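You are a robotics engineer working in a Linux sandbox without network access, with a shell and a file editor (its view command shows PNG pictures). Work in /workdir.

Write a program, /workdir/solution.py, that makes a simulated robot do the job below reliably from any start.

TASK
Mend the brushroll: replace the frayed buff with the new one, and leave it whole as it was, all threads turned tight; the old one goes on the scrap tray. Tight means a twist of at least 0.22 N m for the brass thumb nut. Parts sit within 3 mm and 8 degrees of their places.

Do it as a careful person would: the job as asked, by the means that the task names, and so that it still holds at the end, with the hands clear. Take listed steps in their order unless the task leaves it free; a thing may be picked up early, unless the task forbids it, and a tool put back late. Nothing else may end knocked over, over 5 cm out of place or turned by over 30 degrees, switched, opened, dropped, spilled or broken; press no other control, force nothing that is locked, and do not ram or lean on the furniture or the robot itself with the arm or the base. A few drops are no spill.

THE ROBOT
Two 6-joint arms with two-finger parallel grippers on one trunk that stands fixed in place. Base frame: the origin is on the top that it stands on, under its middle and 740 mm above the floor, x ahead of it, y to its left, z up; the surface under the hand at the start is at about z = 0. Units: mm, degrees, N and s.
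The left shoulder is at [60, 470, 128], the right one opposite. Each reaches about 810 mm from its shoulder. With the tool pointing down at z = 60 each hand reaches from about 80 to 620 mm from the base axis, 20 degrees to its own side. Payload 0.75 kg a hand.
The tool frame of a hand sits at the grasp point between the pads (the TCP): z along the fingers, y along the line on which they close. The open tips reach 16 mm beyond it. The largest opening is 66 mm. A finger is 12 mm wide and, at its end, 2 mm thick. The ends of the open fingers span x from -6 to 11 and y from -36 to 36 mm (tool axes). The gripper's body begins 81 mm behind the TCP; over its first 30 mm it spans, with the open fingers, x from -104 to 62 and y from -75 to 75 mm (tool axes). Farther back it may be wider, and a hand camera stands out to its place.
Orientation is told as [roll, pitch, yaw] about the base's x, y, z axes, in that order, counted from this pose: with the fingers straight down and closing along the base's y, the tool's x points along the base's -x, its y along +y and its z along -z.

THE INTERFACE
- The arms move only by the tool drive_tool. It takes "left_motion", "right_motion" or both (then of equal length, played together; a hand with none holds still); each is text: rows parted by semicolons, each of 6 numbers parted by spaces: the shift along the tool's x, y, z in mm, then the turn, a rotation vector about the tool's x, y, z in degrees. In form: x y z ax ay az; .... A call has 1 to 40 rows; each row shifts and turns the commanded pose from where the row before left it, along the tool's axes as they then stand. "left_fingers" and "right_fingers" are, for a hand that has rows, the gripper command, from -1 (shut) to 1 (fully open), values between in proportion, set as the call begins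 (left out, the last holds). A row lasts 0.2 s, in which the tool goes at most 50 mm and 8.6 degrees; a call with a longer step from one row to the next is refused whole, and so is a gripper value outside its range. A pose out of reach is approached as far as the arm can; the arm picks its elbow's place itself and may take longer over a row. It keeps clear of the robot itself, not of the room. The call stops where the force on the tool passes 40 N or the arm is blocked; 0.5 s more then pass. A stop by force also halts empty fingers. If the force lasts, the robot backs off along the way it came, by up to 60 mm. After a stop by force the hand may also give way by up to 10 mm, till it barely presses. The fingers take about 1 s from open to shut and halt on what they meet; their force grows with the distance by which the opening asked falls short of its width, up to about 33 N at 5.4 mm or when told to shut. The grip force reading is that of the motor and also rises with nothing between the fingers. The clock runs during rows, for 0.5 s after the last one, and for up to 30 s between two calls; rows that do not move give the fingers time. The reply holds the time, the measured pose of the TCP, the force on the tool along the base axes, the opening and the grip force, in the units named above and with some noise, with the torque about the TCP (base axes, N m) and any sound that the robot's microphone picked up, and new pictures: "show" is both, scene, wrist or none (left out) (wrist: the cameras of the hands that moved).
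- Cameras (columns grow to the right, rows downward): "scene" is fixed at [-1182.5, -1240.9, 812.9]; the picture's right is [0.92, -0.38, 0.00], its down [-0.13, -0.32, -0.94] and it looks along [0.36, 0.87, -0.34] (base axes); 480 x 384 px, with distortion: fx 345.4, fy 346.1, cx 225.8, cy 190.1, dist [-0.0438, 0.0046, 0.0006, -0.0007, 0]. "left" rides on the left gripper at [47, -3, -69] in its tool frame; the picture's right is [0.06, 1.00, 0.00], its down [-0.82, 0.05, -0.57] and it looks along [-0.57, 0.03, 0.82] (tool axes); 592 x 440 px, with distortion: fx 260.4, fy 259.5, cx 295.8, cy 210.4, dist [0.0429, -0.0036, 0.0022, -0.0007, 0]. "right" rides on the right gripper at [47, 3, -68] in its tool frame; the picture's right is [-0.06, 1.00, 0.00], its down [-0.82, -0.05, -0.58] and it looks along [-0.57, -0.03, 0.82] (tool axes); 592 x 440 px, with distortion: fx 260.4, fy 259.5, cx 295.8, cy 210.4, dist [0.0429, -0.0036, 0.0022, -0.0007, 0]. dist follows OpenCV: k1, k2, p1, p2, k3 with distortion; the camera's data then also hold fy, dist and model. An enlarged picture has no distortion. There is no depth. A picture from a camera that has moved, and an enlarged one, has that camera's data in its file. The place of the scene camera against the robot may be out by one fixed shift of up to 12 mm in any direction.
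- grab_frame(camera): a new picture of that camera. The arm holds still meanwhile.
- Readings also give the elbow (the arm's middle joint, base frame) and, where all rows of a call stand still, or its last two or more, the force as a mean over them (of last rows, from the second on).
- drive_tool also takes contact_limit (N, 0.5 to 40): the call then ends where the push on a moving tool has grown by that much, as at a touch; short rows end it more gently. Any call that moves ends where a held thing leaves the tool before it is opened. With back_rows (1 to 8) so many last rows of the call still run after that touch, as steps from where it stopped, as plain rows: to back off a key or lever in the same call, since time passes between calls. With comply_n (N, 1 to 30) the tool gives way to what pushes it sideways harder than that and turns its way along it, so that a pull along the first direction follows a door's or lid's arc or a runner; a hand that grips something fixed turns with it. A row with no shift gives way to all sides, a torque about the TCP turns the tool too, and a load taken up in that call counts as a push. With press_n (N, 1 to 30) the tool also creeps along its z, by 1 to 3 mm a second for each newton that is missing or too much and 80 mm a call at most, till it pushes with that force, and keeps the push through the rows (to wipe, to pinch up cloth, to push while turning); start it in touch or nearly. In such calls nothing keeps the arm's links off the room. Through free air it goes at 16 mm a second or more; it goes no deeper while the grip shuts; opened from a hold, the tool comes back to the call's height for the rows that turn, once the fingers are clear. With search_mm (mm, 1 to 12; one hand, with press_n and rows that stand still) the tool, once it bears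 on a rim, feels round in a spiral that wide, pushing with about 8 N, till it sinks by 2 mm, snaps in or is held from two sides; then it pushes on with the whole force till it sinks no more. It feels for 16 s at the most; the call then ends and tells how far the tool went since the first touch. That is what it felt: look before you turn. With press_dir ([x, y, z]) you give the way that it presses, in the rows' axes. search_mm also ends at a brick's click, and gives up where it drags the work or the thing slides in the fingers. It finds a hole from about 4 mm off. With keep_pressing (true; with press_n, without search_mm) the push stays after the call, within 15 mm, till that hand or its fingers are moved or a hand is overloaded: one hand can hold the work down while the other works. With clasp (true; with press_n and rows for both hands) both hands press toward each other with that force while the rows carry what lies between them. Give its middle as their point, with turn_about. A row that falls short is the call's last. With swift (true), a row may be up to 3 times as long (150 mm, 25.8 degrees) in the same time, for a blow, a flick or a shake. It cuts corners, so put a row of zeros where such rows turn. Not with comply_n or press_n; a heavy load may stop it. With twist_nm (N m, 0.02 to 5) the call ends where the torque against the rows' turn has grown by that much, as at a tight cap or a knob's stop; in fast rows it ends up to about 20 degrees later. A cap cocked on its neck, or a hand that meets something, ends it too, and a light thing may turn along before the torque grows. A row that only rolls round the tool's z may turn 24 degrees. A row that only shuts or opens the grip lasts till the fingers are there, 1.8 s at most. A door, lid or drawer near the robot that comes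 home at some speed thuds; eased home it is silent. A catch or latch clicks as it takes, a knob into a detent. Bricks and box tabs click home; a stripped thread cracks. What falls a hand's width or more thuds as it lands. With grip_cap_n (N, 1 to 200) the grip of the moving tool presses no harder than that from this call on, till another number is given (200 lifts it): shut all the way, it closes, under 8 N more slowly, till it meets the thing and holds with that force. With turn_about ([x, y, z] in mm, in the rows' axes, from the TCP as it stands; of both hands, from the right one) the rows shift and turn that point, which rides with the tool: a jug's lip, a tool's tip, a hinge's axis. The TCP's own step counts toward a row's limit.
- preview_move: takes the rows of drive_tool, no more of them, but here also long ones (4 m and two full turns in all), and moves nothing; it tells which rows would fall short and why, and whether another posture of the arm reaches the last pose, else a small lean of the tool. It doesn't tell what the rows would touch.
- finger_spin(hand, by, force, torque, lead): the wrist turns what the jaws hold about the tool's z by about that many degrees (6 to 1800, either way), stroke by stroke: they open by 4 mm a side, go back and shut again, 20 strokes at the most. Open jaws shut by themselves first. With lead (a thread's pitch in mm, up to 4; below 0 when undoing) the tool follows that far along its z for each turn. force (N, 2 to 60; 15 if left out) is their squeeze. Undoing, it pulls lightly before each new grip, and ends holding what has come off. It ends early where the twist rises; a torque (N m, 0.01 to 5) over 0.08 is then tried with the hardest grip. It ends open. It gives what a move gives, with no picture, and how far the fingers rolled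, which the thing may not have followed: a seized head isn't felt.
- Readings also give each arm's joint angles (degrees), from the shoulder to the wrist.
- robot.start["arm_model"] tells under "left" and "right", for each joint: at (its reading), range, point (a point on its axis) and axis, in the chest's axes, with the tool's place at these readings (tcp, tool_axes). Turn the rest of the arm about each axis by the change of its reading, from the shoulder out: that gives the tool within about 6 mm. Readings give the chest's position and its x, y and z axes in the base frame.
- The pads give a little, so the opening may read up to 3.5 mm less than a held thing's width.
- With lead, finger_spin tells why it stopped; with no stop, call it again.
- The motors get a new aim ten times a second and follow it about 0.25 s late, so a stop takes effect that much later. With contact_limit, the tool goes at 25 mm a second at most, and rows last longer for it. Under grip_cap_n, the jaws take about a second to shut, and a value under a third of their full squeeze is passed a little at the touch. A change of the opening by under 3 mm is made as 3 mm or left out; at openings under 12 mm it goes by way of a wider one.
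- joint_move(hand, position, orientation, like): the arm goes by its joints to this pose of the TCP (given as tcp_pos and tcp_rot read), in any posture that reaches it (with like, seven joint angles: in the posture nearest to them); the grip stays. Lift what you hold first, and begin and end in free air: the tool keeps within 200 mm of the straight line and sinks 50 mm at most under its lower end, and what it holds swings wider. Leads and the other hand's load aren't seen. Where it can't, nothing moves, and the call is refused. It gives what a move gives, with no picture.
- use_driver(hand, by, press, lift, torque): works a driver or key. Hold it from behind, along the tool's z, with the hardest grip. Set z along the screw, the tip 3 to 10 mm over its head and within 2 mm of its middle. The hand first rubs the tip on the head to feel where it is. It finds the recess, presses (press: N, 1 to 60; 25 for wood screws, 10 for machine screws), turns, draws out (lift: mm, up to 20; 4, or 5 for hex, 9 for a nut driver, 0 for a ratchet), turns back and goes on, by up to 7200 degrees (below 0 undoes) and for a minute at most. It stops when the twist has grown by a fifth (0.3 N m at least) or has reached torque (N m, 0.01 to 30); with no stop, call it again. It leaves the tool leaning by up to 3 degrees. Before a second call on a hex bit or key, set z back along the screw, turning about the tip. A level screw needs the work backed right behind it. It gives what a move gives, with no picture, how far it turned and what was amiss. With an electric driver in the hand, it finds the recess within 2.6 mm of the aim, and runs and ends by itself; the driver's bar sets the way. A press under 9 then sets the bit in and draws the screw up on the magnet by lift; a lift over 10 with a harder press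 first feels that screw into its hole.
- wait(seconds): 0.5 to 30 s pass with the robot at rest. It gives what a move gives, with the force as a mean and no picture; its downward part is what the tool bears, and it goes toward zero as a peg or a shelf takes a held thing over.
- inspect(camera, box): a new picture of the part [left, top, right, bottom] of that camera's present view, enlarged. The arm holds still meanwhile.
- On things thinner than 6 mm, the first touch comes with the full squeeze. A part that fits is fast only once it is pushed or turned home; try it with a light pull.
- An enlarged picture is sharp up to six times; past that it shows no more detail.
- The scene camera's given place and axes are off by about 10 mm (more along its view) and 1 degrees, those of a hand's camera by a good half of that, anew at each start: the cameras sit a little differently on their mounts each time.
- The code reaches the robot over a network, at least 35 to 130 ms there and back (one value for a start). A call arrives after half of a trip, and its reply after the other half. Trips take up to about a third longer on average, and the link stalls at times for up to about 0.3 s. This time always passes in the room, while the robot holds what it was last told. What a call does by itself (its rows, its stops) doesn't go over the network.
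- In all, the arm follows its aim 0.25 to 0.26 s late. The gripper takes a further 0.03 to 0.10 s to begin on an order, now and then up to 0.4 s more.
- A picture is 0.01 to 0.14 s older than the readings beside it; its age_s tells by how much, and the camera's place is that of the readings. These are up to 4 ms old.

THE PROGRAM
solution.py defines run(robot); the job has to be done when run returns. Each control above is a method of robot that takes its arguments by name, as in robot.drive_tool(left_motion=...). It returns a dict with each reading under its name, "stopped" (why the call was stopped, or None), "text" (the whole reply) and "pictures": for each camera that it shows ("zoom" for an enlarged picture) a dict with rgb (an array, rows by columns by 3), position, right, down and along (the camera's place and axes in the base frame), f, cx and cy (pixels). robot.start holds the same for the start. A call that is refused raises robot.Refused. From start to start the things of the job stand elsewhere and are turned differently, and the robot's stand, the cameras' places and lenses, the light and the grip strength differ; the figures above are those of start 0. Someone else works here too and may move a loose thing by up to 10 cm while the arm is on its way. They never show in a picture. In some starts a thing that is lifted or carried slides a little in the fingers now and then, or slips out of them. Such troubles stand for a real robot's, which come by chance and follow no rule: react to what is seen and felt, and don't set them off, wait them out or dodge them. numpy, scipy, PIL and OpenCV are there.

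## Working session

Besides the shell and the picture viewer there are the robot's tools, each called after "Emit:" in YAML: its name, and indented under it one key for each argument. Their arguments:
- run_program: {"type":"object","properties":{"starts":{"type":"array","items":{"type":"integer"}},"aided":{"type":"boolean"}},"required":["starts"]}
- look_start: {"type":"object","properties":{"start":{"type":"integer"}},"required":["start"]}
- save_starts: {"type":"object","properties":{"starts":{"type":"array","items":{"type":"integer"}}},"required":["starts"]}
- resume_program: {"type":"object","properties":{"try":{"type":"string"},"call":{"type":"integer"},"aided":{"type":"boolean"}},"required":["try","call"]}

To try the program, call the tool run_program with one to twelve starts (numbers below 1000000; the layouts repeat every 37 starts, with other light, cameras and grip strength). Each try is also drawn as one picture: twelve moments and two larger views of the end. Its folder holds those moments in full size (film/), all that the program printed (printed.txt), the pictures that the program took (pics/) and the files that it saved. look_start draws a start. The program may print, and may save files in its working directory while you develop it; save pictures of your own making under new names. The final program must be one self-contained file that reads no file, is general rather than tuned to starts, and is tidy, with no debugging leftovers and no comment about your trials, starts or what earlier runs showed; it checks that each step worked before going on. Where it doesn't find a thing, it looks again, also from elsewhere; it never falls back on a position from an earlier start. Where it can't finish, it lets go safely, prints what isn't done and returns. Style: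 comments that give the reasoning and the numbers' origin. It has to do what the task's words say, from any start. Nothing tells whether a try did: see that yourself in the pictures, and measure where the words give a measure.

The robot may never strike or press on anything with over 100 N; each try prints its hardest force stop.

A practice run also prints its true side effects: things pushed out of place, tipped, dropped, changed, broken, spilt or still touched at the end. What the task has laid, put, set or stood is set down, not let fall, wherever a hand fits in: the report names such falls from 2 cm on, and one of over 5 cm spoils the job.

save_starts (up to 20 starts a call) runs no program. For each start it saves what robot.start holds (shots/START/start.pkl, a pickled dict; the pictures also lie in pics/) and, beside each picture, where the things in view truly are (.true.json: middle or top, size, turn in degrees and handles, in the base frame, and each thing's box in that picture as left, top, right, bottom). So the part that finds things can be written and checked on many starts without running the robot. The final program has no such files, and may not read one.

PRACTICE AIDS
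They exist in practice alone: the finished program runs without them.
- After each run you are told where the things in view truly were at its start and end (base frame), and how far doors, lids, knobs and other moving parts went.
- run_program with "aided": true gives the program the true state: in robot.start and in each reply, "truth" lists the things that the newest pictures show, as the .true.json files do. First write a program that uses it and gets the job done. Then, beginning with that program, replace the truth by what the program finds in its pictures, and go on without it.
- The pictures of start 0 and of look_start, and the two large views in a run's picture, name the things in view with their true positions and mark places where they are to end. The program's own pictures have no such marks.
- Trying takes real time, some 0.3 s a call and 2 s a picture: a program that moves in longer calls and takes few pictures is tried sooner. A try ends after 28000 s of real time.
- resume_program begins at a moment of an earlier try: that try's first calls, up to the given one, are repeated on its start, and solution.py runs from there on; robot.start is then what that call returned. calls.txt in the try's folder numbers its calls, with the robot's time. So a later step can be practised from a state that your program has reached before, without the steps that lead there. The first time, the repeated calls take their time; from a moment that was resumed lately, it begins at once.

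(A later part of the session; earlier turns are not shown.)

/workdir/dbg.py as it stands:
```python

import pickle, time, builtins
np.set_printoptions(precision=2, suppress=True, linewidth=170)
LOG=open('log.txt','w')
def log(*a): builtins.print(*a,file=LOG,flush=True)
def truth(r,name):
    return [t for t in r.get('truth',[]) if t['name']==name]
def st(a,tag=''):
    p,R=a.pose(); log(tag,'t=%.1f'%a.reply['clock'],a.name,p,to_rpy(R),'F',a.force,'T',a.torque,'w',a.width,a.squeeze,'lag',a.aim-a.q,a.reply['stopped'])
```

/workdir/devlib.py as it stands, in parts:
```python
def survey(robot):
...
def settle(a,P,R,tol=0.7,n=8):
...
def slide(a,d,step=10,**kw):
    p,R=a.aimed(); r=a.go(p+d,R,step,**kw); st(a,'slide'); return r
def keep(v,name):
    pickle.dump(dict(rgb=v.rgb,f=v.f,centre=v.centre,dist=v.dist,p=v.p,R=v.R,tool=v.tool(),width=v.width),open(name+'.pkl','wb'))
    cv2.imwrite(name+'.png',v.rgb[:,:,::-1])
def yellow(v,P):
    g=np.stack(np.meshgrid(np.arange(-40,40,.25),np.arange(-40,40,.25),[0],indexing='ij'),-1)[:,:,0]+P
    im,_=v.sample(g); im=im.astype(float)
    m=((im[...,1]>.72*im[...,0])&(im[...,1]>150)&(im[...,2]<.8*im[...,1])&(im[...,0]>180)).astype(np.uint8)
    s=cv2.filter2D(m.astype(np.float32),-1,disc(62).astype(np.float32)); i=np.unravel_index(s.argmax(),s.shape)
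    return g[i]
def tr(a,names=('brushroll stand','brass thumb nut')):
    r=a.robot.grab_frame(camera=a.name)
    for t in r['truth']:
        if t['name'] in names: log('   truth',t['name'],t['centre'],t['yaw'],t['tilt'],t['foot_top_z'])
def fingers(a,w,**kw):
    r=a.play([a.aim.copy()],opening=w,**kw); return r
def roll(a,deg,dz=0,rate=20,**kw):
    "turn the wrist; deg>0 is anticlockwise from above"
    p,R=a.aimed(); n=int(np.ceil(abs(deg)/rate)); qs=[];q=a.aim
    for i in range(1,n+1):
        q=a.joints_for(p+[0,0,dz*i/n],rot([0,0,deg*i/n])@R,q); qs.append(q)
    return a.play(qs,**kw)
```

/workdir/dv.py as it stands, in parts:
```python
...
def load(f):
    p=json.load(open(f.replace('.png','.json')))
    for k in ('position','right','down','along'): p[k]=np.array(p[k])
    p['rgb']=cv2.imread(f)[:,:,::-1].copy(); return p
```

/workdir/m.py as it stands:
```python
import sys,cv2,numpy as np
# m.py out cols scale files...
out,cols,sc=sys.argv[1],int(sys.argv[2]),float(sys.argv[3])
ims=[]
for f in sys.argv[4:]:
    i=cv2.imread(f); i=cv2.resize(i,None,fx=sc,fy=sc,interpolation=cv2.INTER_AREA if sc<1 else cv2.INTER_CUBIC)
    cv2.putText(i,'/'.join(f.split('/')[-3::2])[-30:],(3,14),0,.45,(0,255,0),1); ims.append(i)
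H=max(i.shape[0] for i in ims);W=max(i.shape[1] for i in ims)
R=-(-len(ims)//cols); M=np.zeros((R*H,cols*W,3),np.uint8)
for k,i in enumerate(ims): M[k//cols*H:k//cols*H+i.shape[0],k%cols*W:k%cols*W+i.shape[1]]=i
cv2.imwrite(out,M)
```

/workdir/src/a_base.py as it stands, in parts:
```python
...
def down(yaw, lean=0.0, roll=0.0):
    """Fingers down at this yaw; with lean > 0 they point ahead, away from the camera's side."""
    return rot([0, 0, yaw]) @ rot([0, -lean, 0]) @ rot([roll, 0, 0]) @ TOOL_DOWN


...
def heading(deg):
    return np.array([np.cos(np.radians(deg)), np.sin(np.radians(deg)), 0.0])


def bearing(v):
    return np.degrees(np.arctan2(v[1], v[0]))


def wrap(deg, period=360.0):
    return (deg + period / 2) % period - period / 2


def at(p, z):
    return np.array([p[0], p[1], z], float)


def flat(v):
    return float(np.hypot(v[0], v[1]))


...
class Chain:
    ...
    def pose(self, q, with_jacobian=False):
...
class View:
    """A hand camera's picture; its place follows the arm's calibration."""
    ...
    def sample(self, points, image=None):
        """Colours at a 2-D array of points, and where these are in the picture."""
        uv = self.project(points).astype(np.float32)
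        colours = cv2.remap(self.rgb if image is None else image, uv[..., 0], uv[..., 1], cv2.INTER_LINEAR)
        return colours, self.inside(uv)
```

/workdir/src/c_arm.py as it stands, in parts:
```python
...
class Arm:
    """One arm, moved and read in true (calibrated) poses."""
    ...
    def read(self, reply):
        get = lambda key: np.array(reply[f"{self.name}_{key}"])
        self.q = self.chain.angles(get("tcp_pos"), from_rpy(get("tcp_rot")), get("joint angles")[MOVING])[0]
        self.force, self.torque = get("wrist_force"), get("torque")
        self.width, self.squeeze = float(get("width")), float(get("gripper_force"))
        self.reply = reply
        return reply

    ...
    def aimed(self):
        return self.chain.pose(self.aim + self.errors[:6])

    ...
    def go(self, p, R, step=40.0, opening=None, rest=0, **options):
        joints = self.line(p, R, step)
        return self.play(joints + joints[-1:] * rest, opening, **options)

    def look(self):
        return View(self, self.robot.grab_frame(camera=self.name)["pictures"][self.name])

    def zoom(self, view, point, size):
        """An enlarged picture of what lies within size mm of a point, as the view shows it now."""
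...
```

```bash
cd /workdir; d=$(ls -d runs/* | tail -1); cat $d/log.txt | cut -c1-150; python3 m.py m1.png 4 .7 $d/side{0,5,9,13}.png
```

```text
(0.16984053253453782, [3395, 3309])
[-0.34 -0.39  0.32  3.08 -1.95  1.09 -9.21  0.9  12.18 -0.29  0.37 -0.07]
[-0.05 -0.05  0.56 -1.93  1.36 -1.45 -2.19 -0.08  4.42 -0.32 -0.86 -0.08]
nut [232. -10. 134.]
[69.13 28.14 57.67  1.48 92.42 51.28]
[ 69.23  28.82  56.61   1.47  92.71 148.98]
settled 7 [-0.58  0.1   0.21]
grip t=68.0 right [232.99 -10.02 134.43] [  0.12  -0.18 -78.88] F [-0.1 -0.5  1.7] T [ 0.15 -0.15 -0.11] w 33.3 22.5 lag [ 0.38 -0.1   0.6   0.86 -0.0
turned t=71.6 right [232.78 -10.13 134.86] [  -0.09    0.65 -139.14] F [ 0.1 -3.2  1. ] T [ 0.16 -0.01 -0.07] w 33.3 22.5 lag [ 0.29 -0.17  0.63  1.03
   truth brushroll stand [234.0, -7.0, 65.0] -106.0 0 [0.0, 130.0]
   truth brass thumb nut [234.0, -7.0, 125.0] -167.0 0 [116.0, 135.0]
grip t=77.8 right [232.5   -9.22 133.04] [ -0.12  -0.28 -78.07] F [2.2 2.  0.9] T [ 0.02 -0.01  0.09] w 32.6 22.7 lag [ 0.35 -0.45  0.74  0.71 -0.06  
turned t=81.4 right [232.98  -9.73 133.36] [  -0.09    0.65 -139.13] F [2.5 2.8 2.7] T [-0.14 -0.11 -0.06] w 32.3 21.3 lag [ 0.29 -0.32  0.44  1.03  0
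   truth brushroll stand [234.0, -7.0, 65.0] -106.0 0 [0.0, 130.0]
   truth brass thumb nut [234.0, -7.0, 126.0] 118.0 0 [117.0, 136.0]
grip t=87.5 right [233.1  -11.12 134.11] [ -0.12  -0.68 -78.29] F [-0.2 -3.6  0.3] T [ 0.13 -0.08  0.1 ] w 32.3 22.6 lag [ 0.41 -0.36  0.64  0.92 -0.3
turned t=91.1 right [231.78 -11.13 134.47] [  -0.09    0.36 -139.24] F [ 0.9 -1.8  0.9] T [ 0.14  0.08 -0.09] w 32.3 22.6 lag [ 0.28 -0.13  0.18  0.89
   truth brushroll stand [234.0, -7.0, 65.0] -106.0 0 [0.0, 130.0]
   truth brass thumb nut [234.0, -7.0, 127.0] 56.0 0 [118.0, 137.0]
grip t=97.1 right [232.8   -9.11 135.04] [ -0.22  -0.28 -78.18] F [1.3 1.4 0.1] T [ 0.1  -0.09  0.07] w 32.3 22.3 lag [ 0.41 -0.53  0.95  0.63 -0.24  
turned t=100.7 right [233.18  -9.62 135.26] [  -0.09    0.65 -139.04] F [ 2.5  2.6 -2.5] T [-0.05 -0.16 -0.09] w 32.3 22.5 lag [ 0.31 -0.36  0.55  1.0
   truth brushroll stand [234.0, -7.0, 65.0] -106.0 0 [0.0, 130.0]
   truth brass thumb nut [234.0, -7.0, 128.0] -5.0 0 [119.0, 138.0]
grip t=106.9 right [232.72  -9.5  136.06] [ -0.02  -0.39 -78.09] F [ 1.2  1.7 -0.3] T [ 0.01 -0.07  0.06] w 32.3 22.5 lag [ 0.33 -0.42  0.82  0.85 -0.
turned t=110.5 right [232.8   -9.81 136.49] [   0.01    0.35 -139.17] F [1.6 2.4 5. ] T [-0.04 -0.11 -0.09] w 32.3 22.7 lag [ 0.3  -0.52  0.9   0.97 -
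   truth brushroll stand [234.0, -7.0, 65.0] -106.0 0 [0.0, 130.0]
   truth brass thumb nut [234.0, -7.0, 129.0] -65.0 0 [120.0, 139.0]
grip t=116.3 right [232.9   -9.9  136.84] [ -0.11  -0.28 -78.19] F [1.1 1.3 0.1] T [0.09 0.   0.08] w 32.3 22.4 lag [ 0.42 -0.33  0.66  0.72 -0.1   0.
turned t=119.9 right [232.69 -10.11 137.54] [  -0.19    0.65 -138.95] F [2.2 1.4 2.8] T [-0.01 -0.05 -0.04] w 32.3 22.2 lag [ 0.32 -0.17  0.37  0.94  
   truth brushroll stand [234.0, -7.0, 65.0] -106.0 0 [0.0, 130.0]
   truth brass thumb nut [234.0, -7.0, 130.0] -125.0 0 [121.0, 140.0]
grip t=126.3 right [232.54  -8.48 137.15] [  0.08  -0.29 -77.8 ] F [2.3 4.3 2.7] T [-0.06  0.01  0.07] w 32.3 22.8 lag [ 0.25 -0.54  0.9   0.88 -0.04 
turned t=129.9 right [233.88  -9.51 137.72] [  -0.28    0.96 -139.14] F [ 2.   3.3 -1.7] T [ 0.   -0.01 -0.07] w 32.3 22.3 lag [ 0.39 -0.16  0.23  1.0
   truth brushroll stand [234.0, -7.0, 65.0] -106.0 0 [0.0, 130.0]
   truth brass thumb nut [234.0, -7.0, 132.0] 174.0 0 [122.0, 141.0]
grip t=136.0 right [232.94  -9.18 138.87] [ -0.03  -0.49 -77.92] F [1.7 0.8 1.6] T [-0.01 -0.12  0.03] w 32.3 22.5 lag [ 0.32 -0.58  1.15  0.9  -0.47 
turned t=139.6 right [233.09 -10.1  139.45] [  -0.19    0.55 -138.97] F [ 0.5 -1.2 -2.9] T [ 0.12 -0.05 -0.05] w 32.3 22.6 lag [ 0.38 -0.27  0.59  0.8
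   truth brushroll stand [234.0, -7.0, 65.0] -106.0 0 [0.0, 130.0]
   truth brass thumb nut [234.0, -7.0, 132.0] 114.0 0 [122.0, 141.0]
grip t=145.6 right [232.62 -10.09 138.75] [ -0.13  -0.39 -77.91] F [-0.8  0.6  0. ] T [ 0.1  -0.08  0.07] w 33.0 22.4 lag [ 0.38 -0.35  0.61  0.76 -0.
turned t=149.2 right [232.7  -10.1  139.45] [  -0.19    0.54 -138.87] F [ 0.2 -1.2 -2.6] T [ 0.08 -0.06 -0.06] w 33.0 23.2 lag [ 0.34 -0.26  0.42  0.8
   truth brushroll stand [234.0, -7.0, 65.0] -106.0 0 [0.0, 130.0]
   truth brass thumb nut [234.0, -7.0, 132.0] 48.0 0 [122.0, 141.0]
grip t=155.1 right [232.62  -9.98 140.83] [ -0.22  -0.29 -78.02] F [0.1 0.9 2.6] T [ 0.01 -0.01  0.  ] w 33.3 22.1 lag [ 0.43 -0.33  0.81  0.63 -0.31 
turned t=158.8 right [232.31 -10.49 140.85] [  -0.2     0.43 -138.48] F [1.4 0.1 1.1] T [ 0.13 -0.04 -0.05] w 33.3 22.1 lag [ 0.34 -0.21  0.46  0.82 -
   truth brushroll stand [234.0, -7.0, 65.0] -106.0 0 [0.0, 130.0]
   truth brass thumb nut [233.0, -7.0, 132.0] -20.0 0 [122.0, 141.0]
grip t=164.9 right [232.52 -10.38 139.75] [ -0.22  -0.38 -78.11] F [0.3 1.4 0.1] T [ 0.1  -0.05  0.08] w 32.6 22.3 lag [ 0.41 -0.33  0.45  0.68 -0.03 
turned t=168.6 right [232.4  -10.4  139.67] [  -0.1     0.23 -138.58] F [ 1.9 -0.3 -2.8] T [ 0.12 -0.13 -0.05] w 32.3 21.8 lag [ 0.35 -0.45  0.48  0.8
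   truth brushroll stand [234.0, -7.0, 65.0] -106.0 0 [0.0, 130.0]
   truth brass thumb nut [233.0, -7.0, 132.0] -90.0 0 [122.0, 141.0]
grip t=174.4 right [232.63 -10.56 142.66] [ -0.43  -0.48 -77.93] F [-0.6 -1.6  0.4] T [ 0.07 -0.03  0.03] w 33.0 22.4 lag [ 0.48 -0.42  1.01  0.56 -0.
turned t=178.0 right [232.22 -10.37 142.47] [  -0.09    0.34 -138.9 ] F [2.1 0.3 1.4] T [ 0.   -0.06 -0.02] w 33.0 22.0 lag [ 0.3  -0.33  0.66  0.88 -
   truth brushroll stand [234.0, -7.0, 65.0] -106.0 0 [0.0, 130.0]
   truth brass thumb nut [233.0, -7.0, 132.0] -159.0 0 [122.0, 141.0]
grip t=183.9 right [232.93 -11.46 143.19] [ -0.33  -0.68 -78.04] F [ 0.3 -0.5 -0.3] T [-0.05  0.03  0.05] w 33.3 21.7 lag [ 0.47 -0.35  0.84  0.75 -0.
turned t=187.4 right [230.92 -11.48 142.96] [  -0.2     0.14 -138.8 ] F [ 0.  -1.8  0.3] T [ 0.04  0.   -0.03] w 33.3 22.2 lag [ 0.28 -0.1   0.22  0.6
   truth brushroll stand [234.0, -7.0, 65.0] -106.0 0 [0.0, 130.0]
   truth brass thumb nut [233.0, -7.0, 132.0] 129.0 0 [122.0, 141.0]
grip t=193.4 right [232.55 -11.15 143.79] [ -0.22  -0.68 -78.14] F [ 0.1 -0.8  0. ] T [-0.05 -0.01  0.03] w 32.3 22.1 lag [ 0.38 -0.35  0.79  0.84 -0.
turned t=197.0 right [231.24 -11.06 143.77] [  -0.1     0.24 -138.8 ] F [-0.3 -1.3  0.6] T [ 0.05 -0.02  0.  ] w 32.3 22.6 lag [ 0.24 -0.18  0.36  0.8
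   truth brushroll stand [234.0, -7.0, 65.0] -106.0 0 [0.0, 130.0]
   truth brass thumb nut [233.0, -7.0, 132.0] 57.0 0 [122.0, 141.0]
```

View /workdir/m1.png

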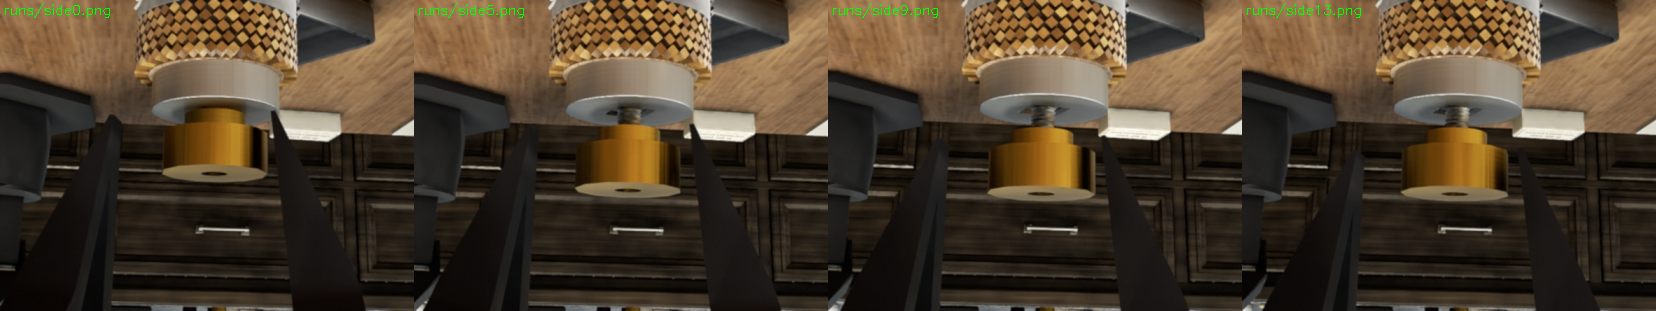

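```bash
cd /workdir; cat >> devlib.py <<'E'
def travel(a,P,R,z=190):
    p,R0=a.aimed()
    if p[2]<z-1: a.go(at(p,z),R0,15)
    a.go(at(P,z),R)
def put(a,P,R,w):
    travel(a,P,R); a.go(P+np.array([0,0,15]),R); st(a,'over')
    a.go(P+np.array([0,0,-3]),R,5); st(a,'down'); fingers(a,66); slide(a,[0,0,50],20)
E
cat > e7.py <<'E'
def run(robot):
    (L,Rt),views=survey(robot)
    S=np.array(truth(robot.start,'brushroll stand')[0]['centre'])
    a=Rt;R=down(20)
    L.go([S[0]-20,S[1]+190,150],down(-90,35))
    a.go(at(S,185),R,rest=1); v=a.look(); N=yellow(v,at(S,134)); log('nut',N)
    Rn=down(20+a.q[5]-150)
    a.go(at(S,185),Rn)
    settle(a,at(N,137),Rn)
    for i in range(8):
        fingers(a,0,grip_cap_n=25)
        roll(a,300,dz=1.0)
        if i==7: break
        fingers(a,45)
        roll(a,-300,rate=23)
    slide(a,[0,0,30],5); tr(a)
    roll(a,-200)
    v=a.look(); keep(v,'hnut'); keep(a.zoom(v,a.pose()[0],30),'hnutz')
    keep(L.zoom(L.look(),at(N,135),35),'s_stud')
    put(a,np.array([130,-130,22.]),R,33); v=a.look(); keep(a.zoom(v,np.array([130,-130,10.]),35),'t_nut')
    for name,z0,h,spot in (('flange',103,12,[130,-220]),('tan',85,18,[140,-320]),('old',67,18,[278,-200])):
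        travel(a,N,R); a.go(at(N,170)+[15,0,0],R,rest=1); v=a.look(); keep(a.zoom(v,at(N,z0+h),35),'top_'+name)
        settle(a,at(N,z0+16+3),R)
        fingers(a,0,grip_cap_n=15); st(a,'grip '+name)
        p,_=a.aimed(); a.go(at(p,165),R,5); st(a,'lifted'); tr(a)
        v=a.look(); keep(v,'h_'+name); keep(a.zoom(v,a.pose()[0],35),'hz_'+name)
        keep(L.zoom(L.look(),at(N,125),45),'s_'+name)
        put(a,at(spot,19.),R,33); v=a.look(); keep(a.zoom(v,at(spot,10),45),'t_'+name)
    travel(a,N,R)
    for k,(d,z) in enumerate([(45,160),(15,160),(-15,160),(-40,130)]):
        a.go(at(N,z)+heading(20)*d,R,rest=1); v=a.look(); keep(v,'bare%d'%k); keep(a.zoom(v,at(N,110),25),'barez%d'%k)
    travel(a,np.array([200,-250,0]),R)
    keep(L.zoom(L.look(),at(N,115),22),'s_bare'); keep(L.zoom(L.look(),at(N,30),80),'s_base')
    tr(a,('brushroll stand','brass thumb nut','clamping flange','tan bristle ring','frayed buff'))
E
cat src/a_base.py src/b_calib.py src/c_arm.py dbg.py devlib.py e7.py > solution.py
```

```text
(no output)
```

Emit:
run_program:
  starts: [1]
  aided: true

```text
start 1: the program ran to its end; ended at 237 s after 181 calls; force stops 0; side effects: none; picture: runs/010_start1/film.png
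truly, at the start (base frame, mm): brushroll stand middle [234.0, -7.0, 65.0], turned -106.0 degrees; black bristle ring middle [234.0, -7.0, 40.0], turned -106.0 degrees; black bristle ring middle [234.0, -7.0, 58.0], turned -106.0 degrees; buff middle [295.0, 172.0, 9.0], turned -69.0 degrees; tan bristle ring middle [234.0, -7.0, 94.0], turned -106.0 degrees; clamping flange middle [234.0, -7.0, 109.0], turned -106.0 degrees; brass thumb nut middle [234.0, -7.0, 124.0], turned -106.0 degrees; frayed buff middle [234.0, -7.0, 76.0], turned -106.0 degrees; scrap tray middle [278.0, -200.0, 12.0], turned -36.0 degrees; brushroll leaflet middle [553.0, 175.0, 133.0], turned -93.0 degrees; gift box leaflet middle [556.0, -318.0, 133.0], turned 89.0 degrees; shortbread middle [356.0, -470.0, 10.0], turned -6.0 degrees; moose cut-out middle [229.0, 410.0, 41.0], turned -91.0 degrees; forest cut-out middle [400.0, 430.0, 58.0], turned -91.0 degrees; fir cut-out middle [315.0, 461.0, 59.0], turned -91.0 degrees
truly, at the end (base frame, mm): brushroll stand middle [235.0, -12.0, 65.0], turned -102.0 degrees; black bristle ring middle [235.0, -12.0, 40.0], turned -102.0 degrees; black bristle ring middle [235.0, -12.0, 58.0], turned -102.0 degrees; buff middle [295.0, 172.0, 9.0], turned -69.0 degrees; tan bristle ring middle [151.0, -315.0, 9.0], turned -107.0 degrees; clamping flange middle [138.0, -215.0, 6.0], turned -106.0 degrees; brass thumb nut middle [138.0, -126.0, 10.0], turned -116.0 degrees; frayed buff middle [235.0, -12.0, 76.0], turned -101.0 degrees; scrap tray middle [278.0, -200.0, 12.0], turned -36.0 degrees; moose cut-out middle [229.0, 410.0, 41.0], turned -91.0 degrees; shortbread middle [356.0, -470.0, 10.0], turned -6.0 degrees; forest cut-out middle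 [400.0, 430.0, 58.0], turned -91.0 degrees; brushroll leaflet middle [553.0, 175.0, 133.0], turned -93.0 degrees; gift box leaflet middle [556.0, -318.0, 133.0], turned 89.0 degrees
truly, parts that move: green gift box right front ear turns from 90 (shut) to 0 (open) degrees: -0 at the start, -0 to -0 on the way, -0 at the end
```

```bash
cd /workdir; d=$(ls -d runs/* | tail -1); cat $d/log.txt | cut -c1-120 | grep -v '^over\|^slide'; python3 m.py m1.png 4 .75 $d/{hnutz,s_stud,t_nut,top_flange,hz_flange,s_flange,t_flange,top_tan,hz_tan,t_tan,top_old,hz_old,barez0,barez2,s_bare,s_base}.png
```

```text
(0.17049131860372713, [3384, 3276])
[-0.33 -0.4   0.33  3.08 -1.95  1.1  -9.23  0.89 12.19 -0.29  0.38 -0.07]
[-0.08 -0.07  0.53 -1.9   1.41 -1.46 -2.16  0.    4.67 -0.3  -0.87 -0.08]
nut [232.25 -10.   134.  ]
settled 7 [-1.   -0.02  0.4 ]
   truth brushroll stand [234.0, -7.0, 65.0] -106.0 0 [0.0, 130.0]
   truth brass thumb nut [232.0, -9.0, 157.0] 84.0 1 [146.0, 167.0]
down t=147.3 right [ 134.94 -128.41   24.12] [-0.08 -0.85 20.1 ] F [0.  0.3 0.1] T [-0.04  0.01  0.03] w 32.3 22.6 lag [
settled 1 [0.13 0.5  0.66]
grip flange t=161.5 right [232.06  -9.82 119.58] [-0.13  0.01 19.97] F [-0.1  0.6  5.7] T [-0.06 -0.02 -0.04] w 40.8 12.
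lifted t=164.1 right [230.98 -11.66 155.73] [-1.33  0.62 19.91] F [-0.6 -1.1 -2.3] T [0.04 0.   0.05] w 40.8 12.5 lag [ 
   truth brushroll stand [234.0, -7.0, 65.0] -106.0 0 [0.0, 130.0]
   truth brass thumb nut [138.0, -126.0, 10.0] -116.0 0 [0.0, 19.0]
down t=170.1 right [ 133.43 -217.59   20.83] [ 0.37 -0.78 20.45] F [-0.4  1.4  1.6] T [-0.05  0.03  0.02] w 40.8 13.0 la
settled 2 [ 0.19 -0.11 -1.42]
grip tan t=186.6 right [230.95 -10.72 100.91] [-0.21  0.43 19.96] F [-0.9 -1.7  0. ] T [ 0.01 -0.01 -0.02] w 52.7 15.9 l
lifted t=190.0 right [230.1  -11.45 153.8 ] [-1.73  0.73 20.01] F [ 0.3  0.1 -2.8] T [0.04 0.01 0.06] w 52.7 15.7 lag [ 
   truth brushroll stand [234.0, -7.0, 65.0] -106.0 0 [0.0, 130.0]
   truth brass thumb nut [138.0, -126.0, 10.0] -116.0 0 [0.0, 19.0]
down t=196.6 right [ 144.31 -317.83   20.97] [ 0.63 -0.66 20.16] F [0.4 1.4 2. ] T [-0.07  0.03 -0.04] w 52.7 15.8 lag [
settled 1 [-0.01  0.11  0.51]
grip old t=211.9 right [231.44 -10.4   84.26] [-0.29  0.44 19.95] F [ 0.1 -1.7  0.6] T [ 0.04 -0.01  0.  ] w 47.9 15.9 l
lifted t=216.1 right [228.95 -16.23 137.63] [-3.88  2.68 19.8 ] F [ -1.2  -8.4 -15. ] T [0.02 0.05 0.06] w 47.9 12.2 lag
   truth brushroll stand [235.0, -12.0, 65.0] -102.0 0 [0.0, 130.0]
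   truth brass thumb nut [138.0, -126.0, 10.0] -116.0 0 [0.0, 19.0]
down t=221.4 right [ 279.33 -195.84   21.22] [ 1.26 -0.66 19.86] F [0.5 1.7 1.9] T [-0.06  0.01 -0.04] w 0.0 3.2 lag [ 0
   truth brushroll stand [235.0, -12.0, 65.0] -102.0 0 [0.0, 130.0]
   truth tan bristle ring [151.0, -315.0, 9.0] -107.0 0 [0.0, 18.0]
   truth clamping flange [138.0, -215.0, 6.0] -106.0 0 [0.0, 12.0]
   truth brass thumb nut [138.0, -126.0, 10.0] -116.0 0 [0.0, 19.0]
   truth frayed buff [235.0, -12.0, 76.0] -101.0 0 [67.0, 85.0]
```

View /workdir/m1.png

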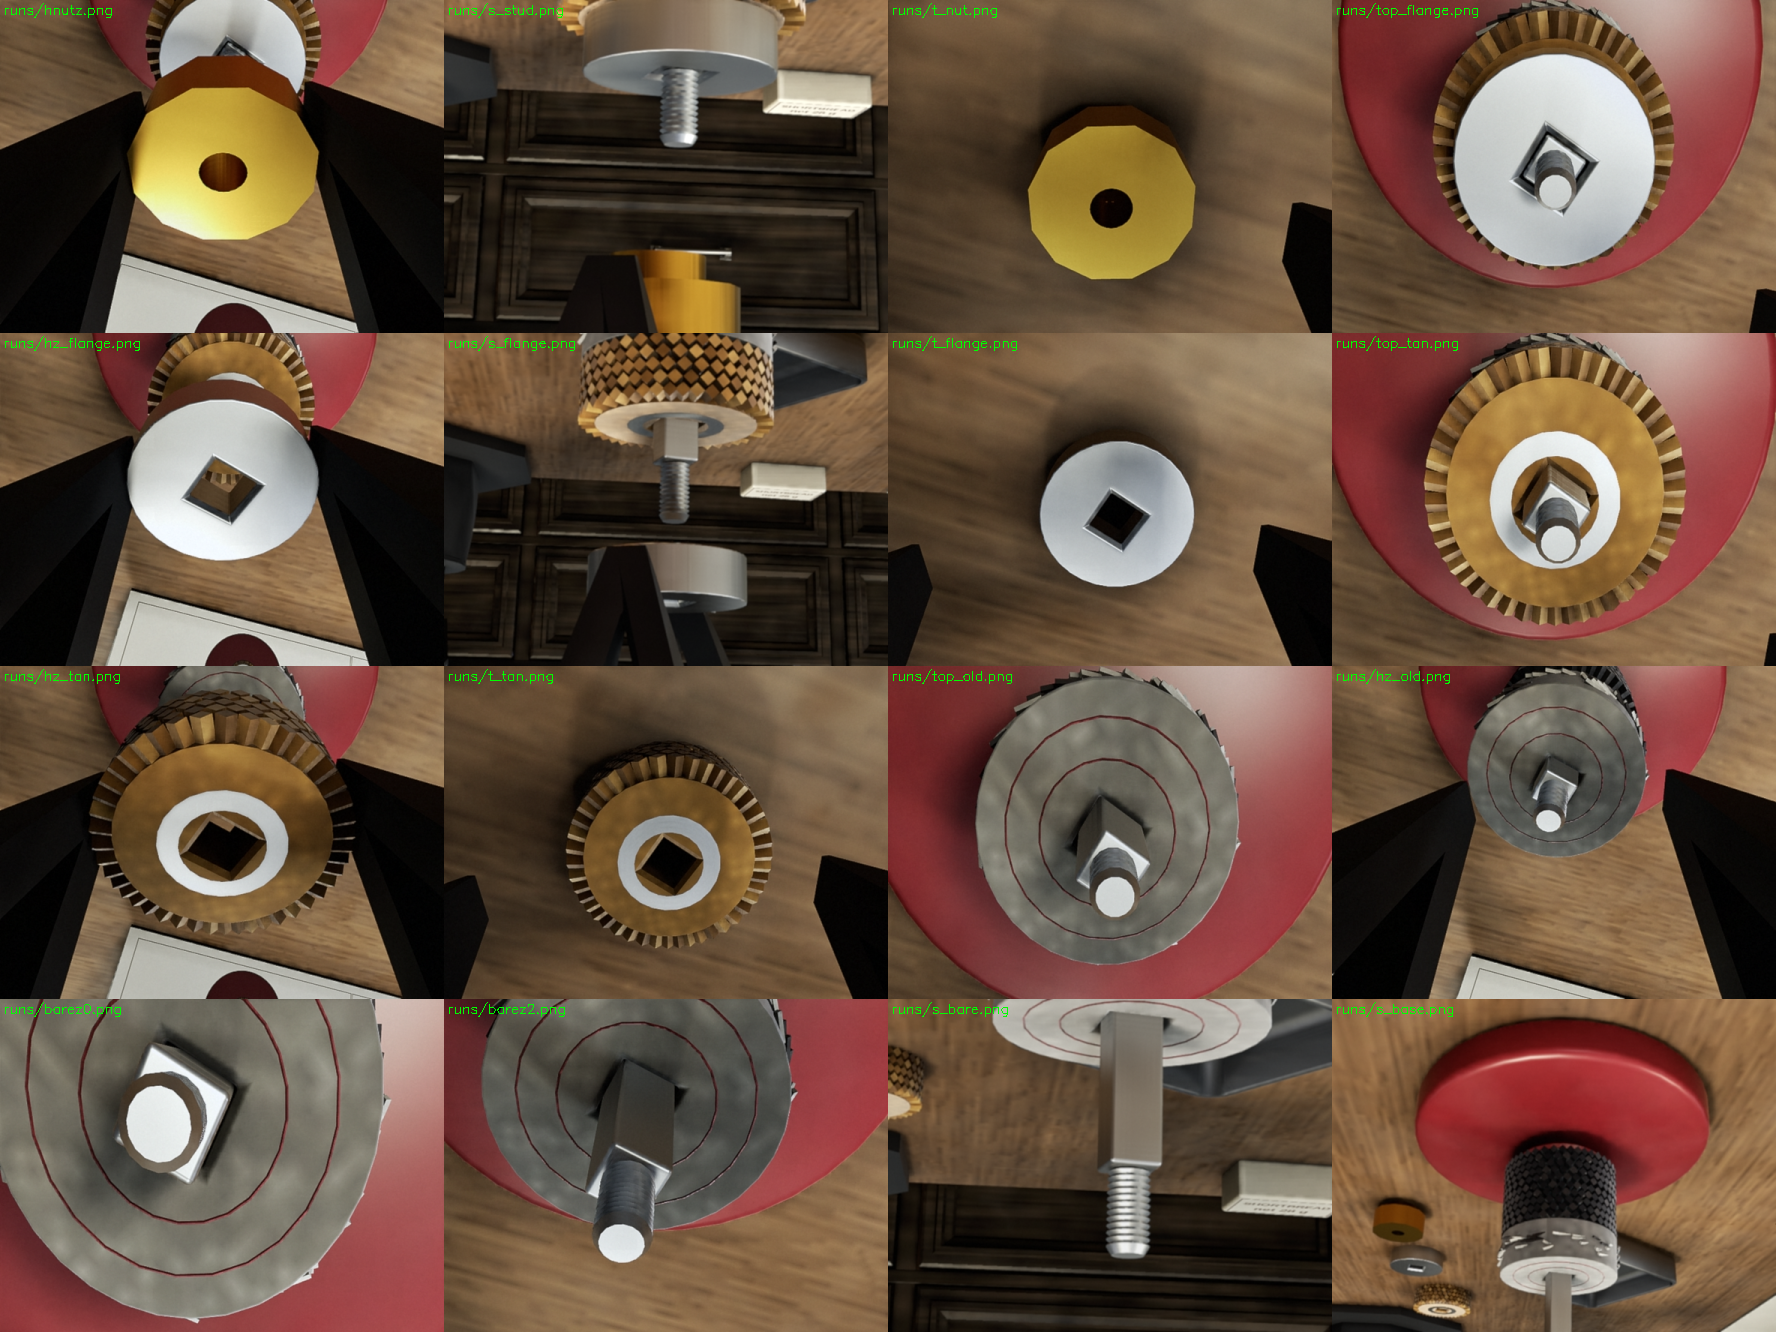

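```bash
cd /workdir; ls; ls src runs; cat > rv.py <<'E'
import sys,pickle,numpy as np,cv2,glob
exec(open('/workdir/src/a_base.py').read())
np.set_printoptions(precision=2, suppress=True, linewidth=170)
def V(f):
    d=pickle.load(open(f,'rb')); v=View.__new__(View)
    for k in ('rgb','f','centre','dist','p','R','width'): setattr(v,k,d[k])
    v.toolpose=d['tool']; v.tool=lambda:d['tool']; v.extra=d.get('extra'); return v
def ortho(v,P,half,res,R=np.eye(3)):
    s=np.arange(-half,half+1e-6,res); a,b=np.meshgrid(s,s,indexing='ij')
    return v.sample(P+a[...,None]*R[:,0]+b[...,None]*R[:,1])[0]
def grid(im,half,res,step):
    im=im.copy(); n=im.shape[0]; c=n//2
    for k in range(-int(half//step),int(half//step)+1):
        x=int(round(c+k*step/res))
        for kk in range(-int(half//step),int(half//step)+1):
            y=int(round(c+kk*step/res)); cv2.circle(im,(x,y),2 if k==0 and kk==0 else 1,(0,255,0),-1)
    return im
E
cat > g1.py <<'E'
from rv import *
d='runs/010_start1/'
N=np.array([232.2,-10,0.])
ims=[]
for n,z,h in (('top_flange',115,12),('top_flange',130,12),('top_tan',103,12),('top_old',85,12),('barez0',112,12),('barez0',130,12),('barez2',112,12),('barez2',130,12)):
    v=V(d+n+'.pkl'); c=N+[0,0,z]+([1,-5,0] if 'bare' in n else 0*N)
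    ims.append(grid(ortho(v,c,h,.06),h,.06,2))
cv2.imwrite('m1.png',np.vstack([np.hstack(ims[:4]),np.hstack(ims[4:])])[:,:,::-1])
E
python3 g1.py
```

```text
a1.py
a2.py
dbg.py
devlib.py
dv.py
e1.py
e2.py
e3.py
e4.py
e5.py
e6.py
e7.py
kin.py
lib0.py
lib1.py
m.py
m1.png
m2.png
mont.py
pics
runs
sfm.py
shots
solution.py
src
start0
summ.py
runs:
003_start12
004_start1
005_start1
005_start38
006_start3
007_start1
007_start2
008_start1
009_start1
010_start1

src:
a_base.py
b_calib.py
c_arm.py
```

View /workdir/m1.png

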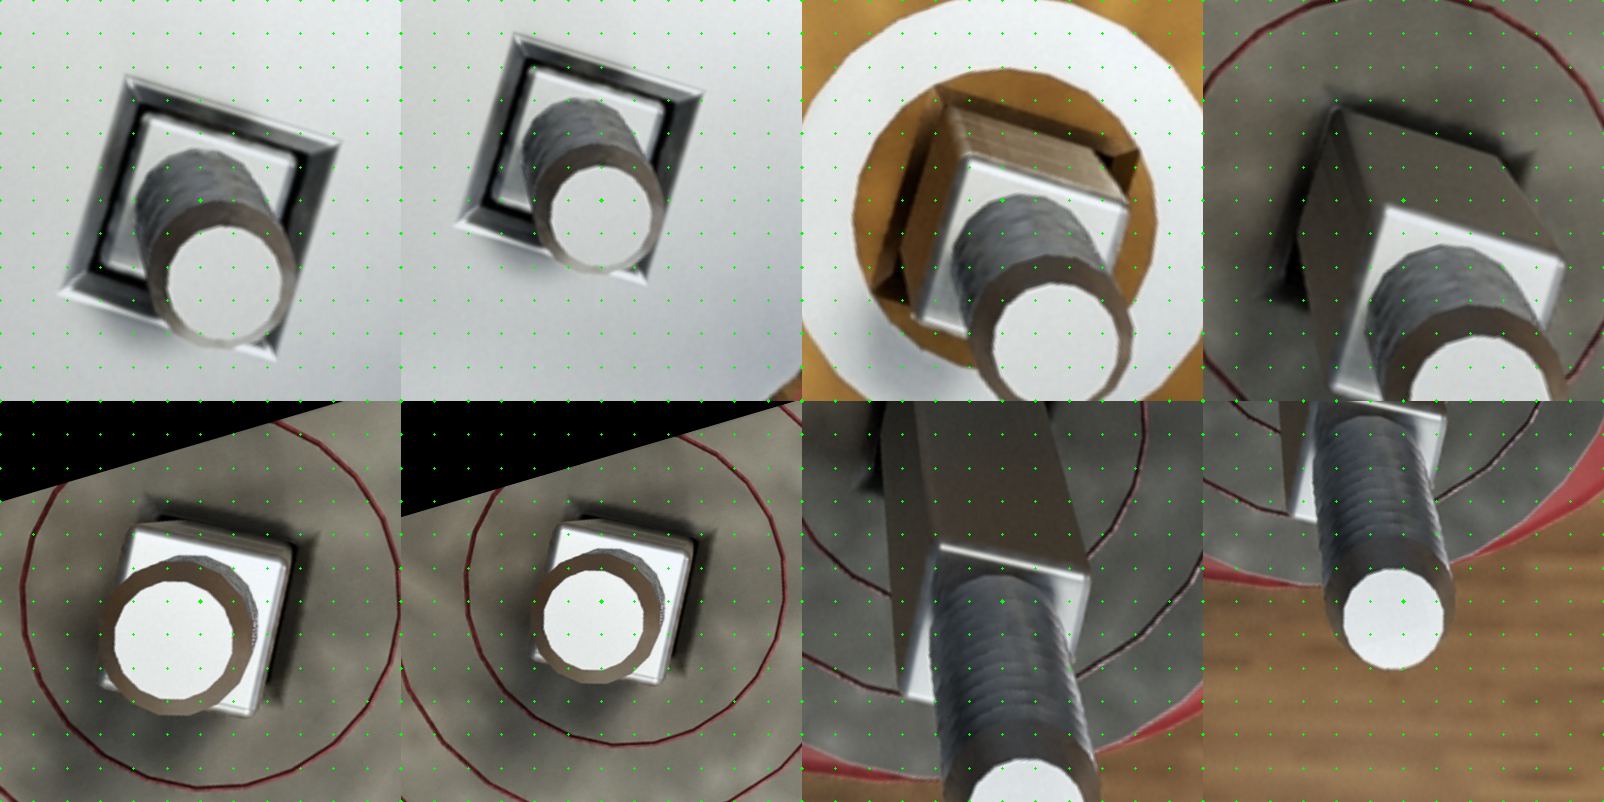

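```bash
cd /workdir; cat > e8.py <<'E'
def run(robot):
    arms=[Arm(robot,'left'),Arm(robot,'right')]
    S=np.array(truth(robot.start,'brushroll stand')[0]['centre'])
    for a in arms: a.go([280,a.side*350,280],down(0))
    a=arms[0] if S[1]>0 else arms[1]
    B=truth(robot.start,'buff')
    y0=bearing(S-a.shoulder)
    for k,dy in enumerate((0,-120,120)):
        if B: break
        a.go(at(S,220)-heading(y0+dy)*50,down(y0+dy)) if k<2 else (a.go(at(S,220),down(y0)),a.go(at(S,220)-heading(y0+dy)*50,down(y0+dy)))
        B=truth(robot.grab_frame(camera=a.name),'buff')
    if not B: log('no buff'); keep(a.look(),'b0'); return
    log(B[0]); B=np.array(B[0]['centre'])
    d=flat(B-S); y=bearing(S-B)
    if d>150: a=arms[0]; y=bearing(B-a.shoulder)
    y0=bearing(B-a.shoulder); y=y0+np.clip(wrap(y-y0),-160,160)
    a.go(at(B,240),down(y0))
    a.go(at(B,200)-heading(y)*30,down(y),rest=1)
    v=a.look(); keep(v,'b0'); keep(a.zoom(v,B,75),'b1')
E
cat src/a_base.py src/b_calib.py src/c_arm.py dbg.py devlib.py e8.py > solution.py
```

```text
(no output)
```

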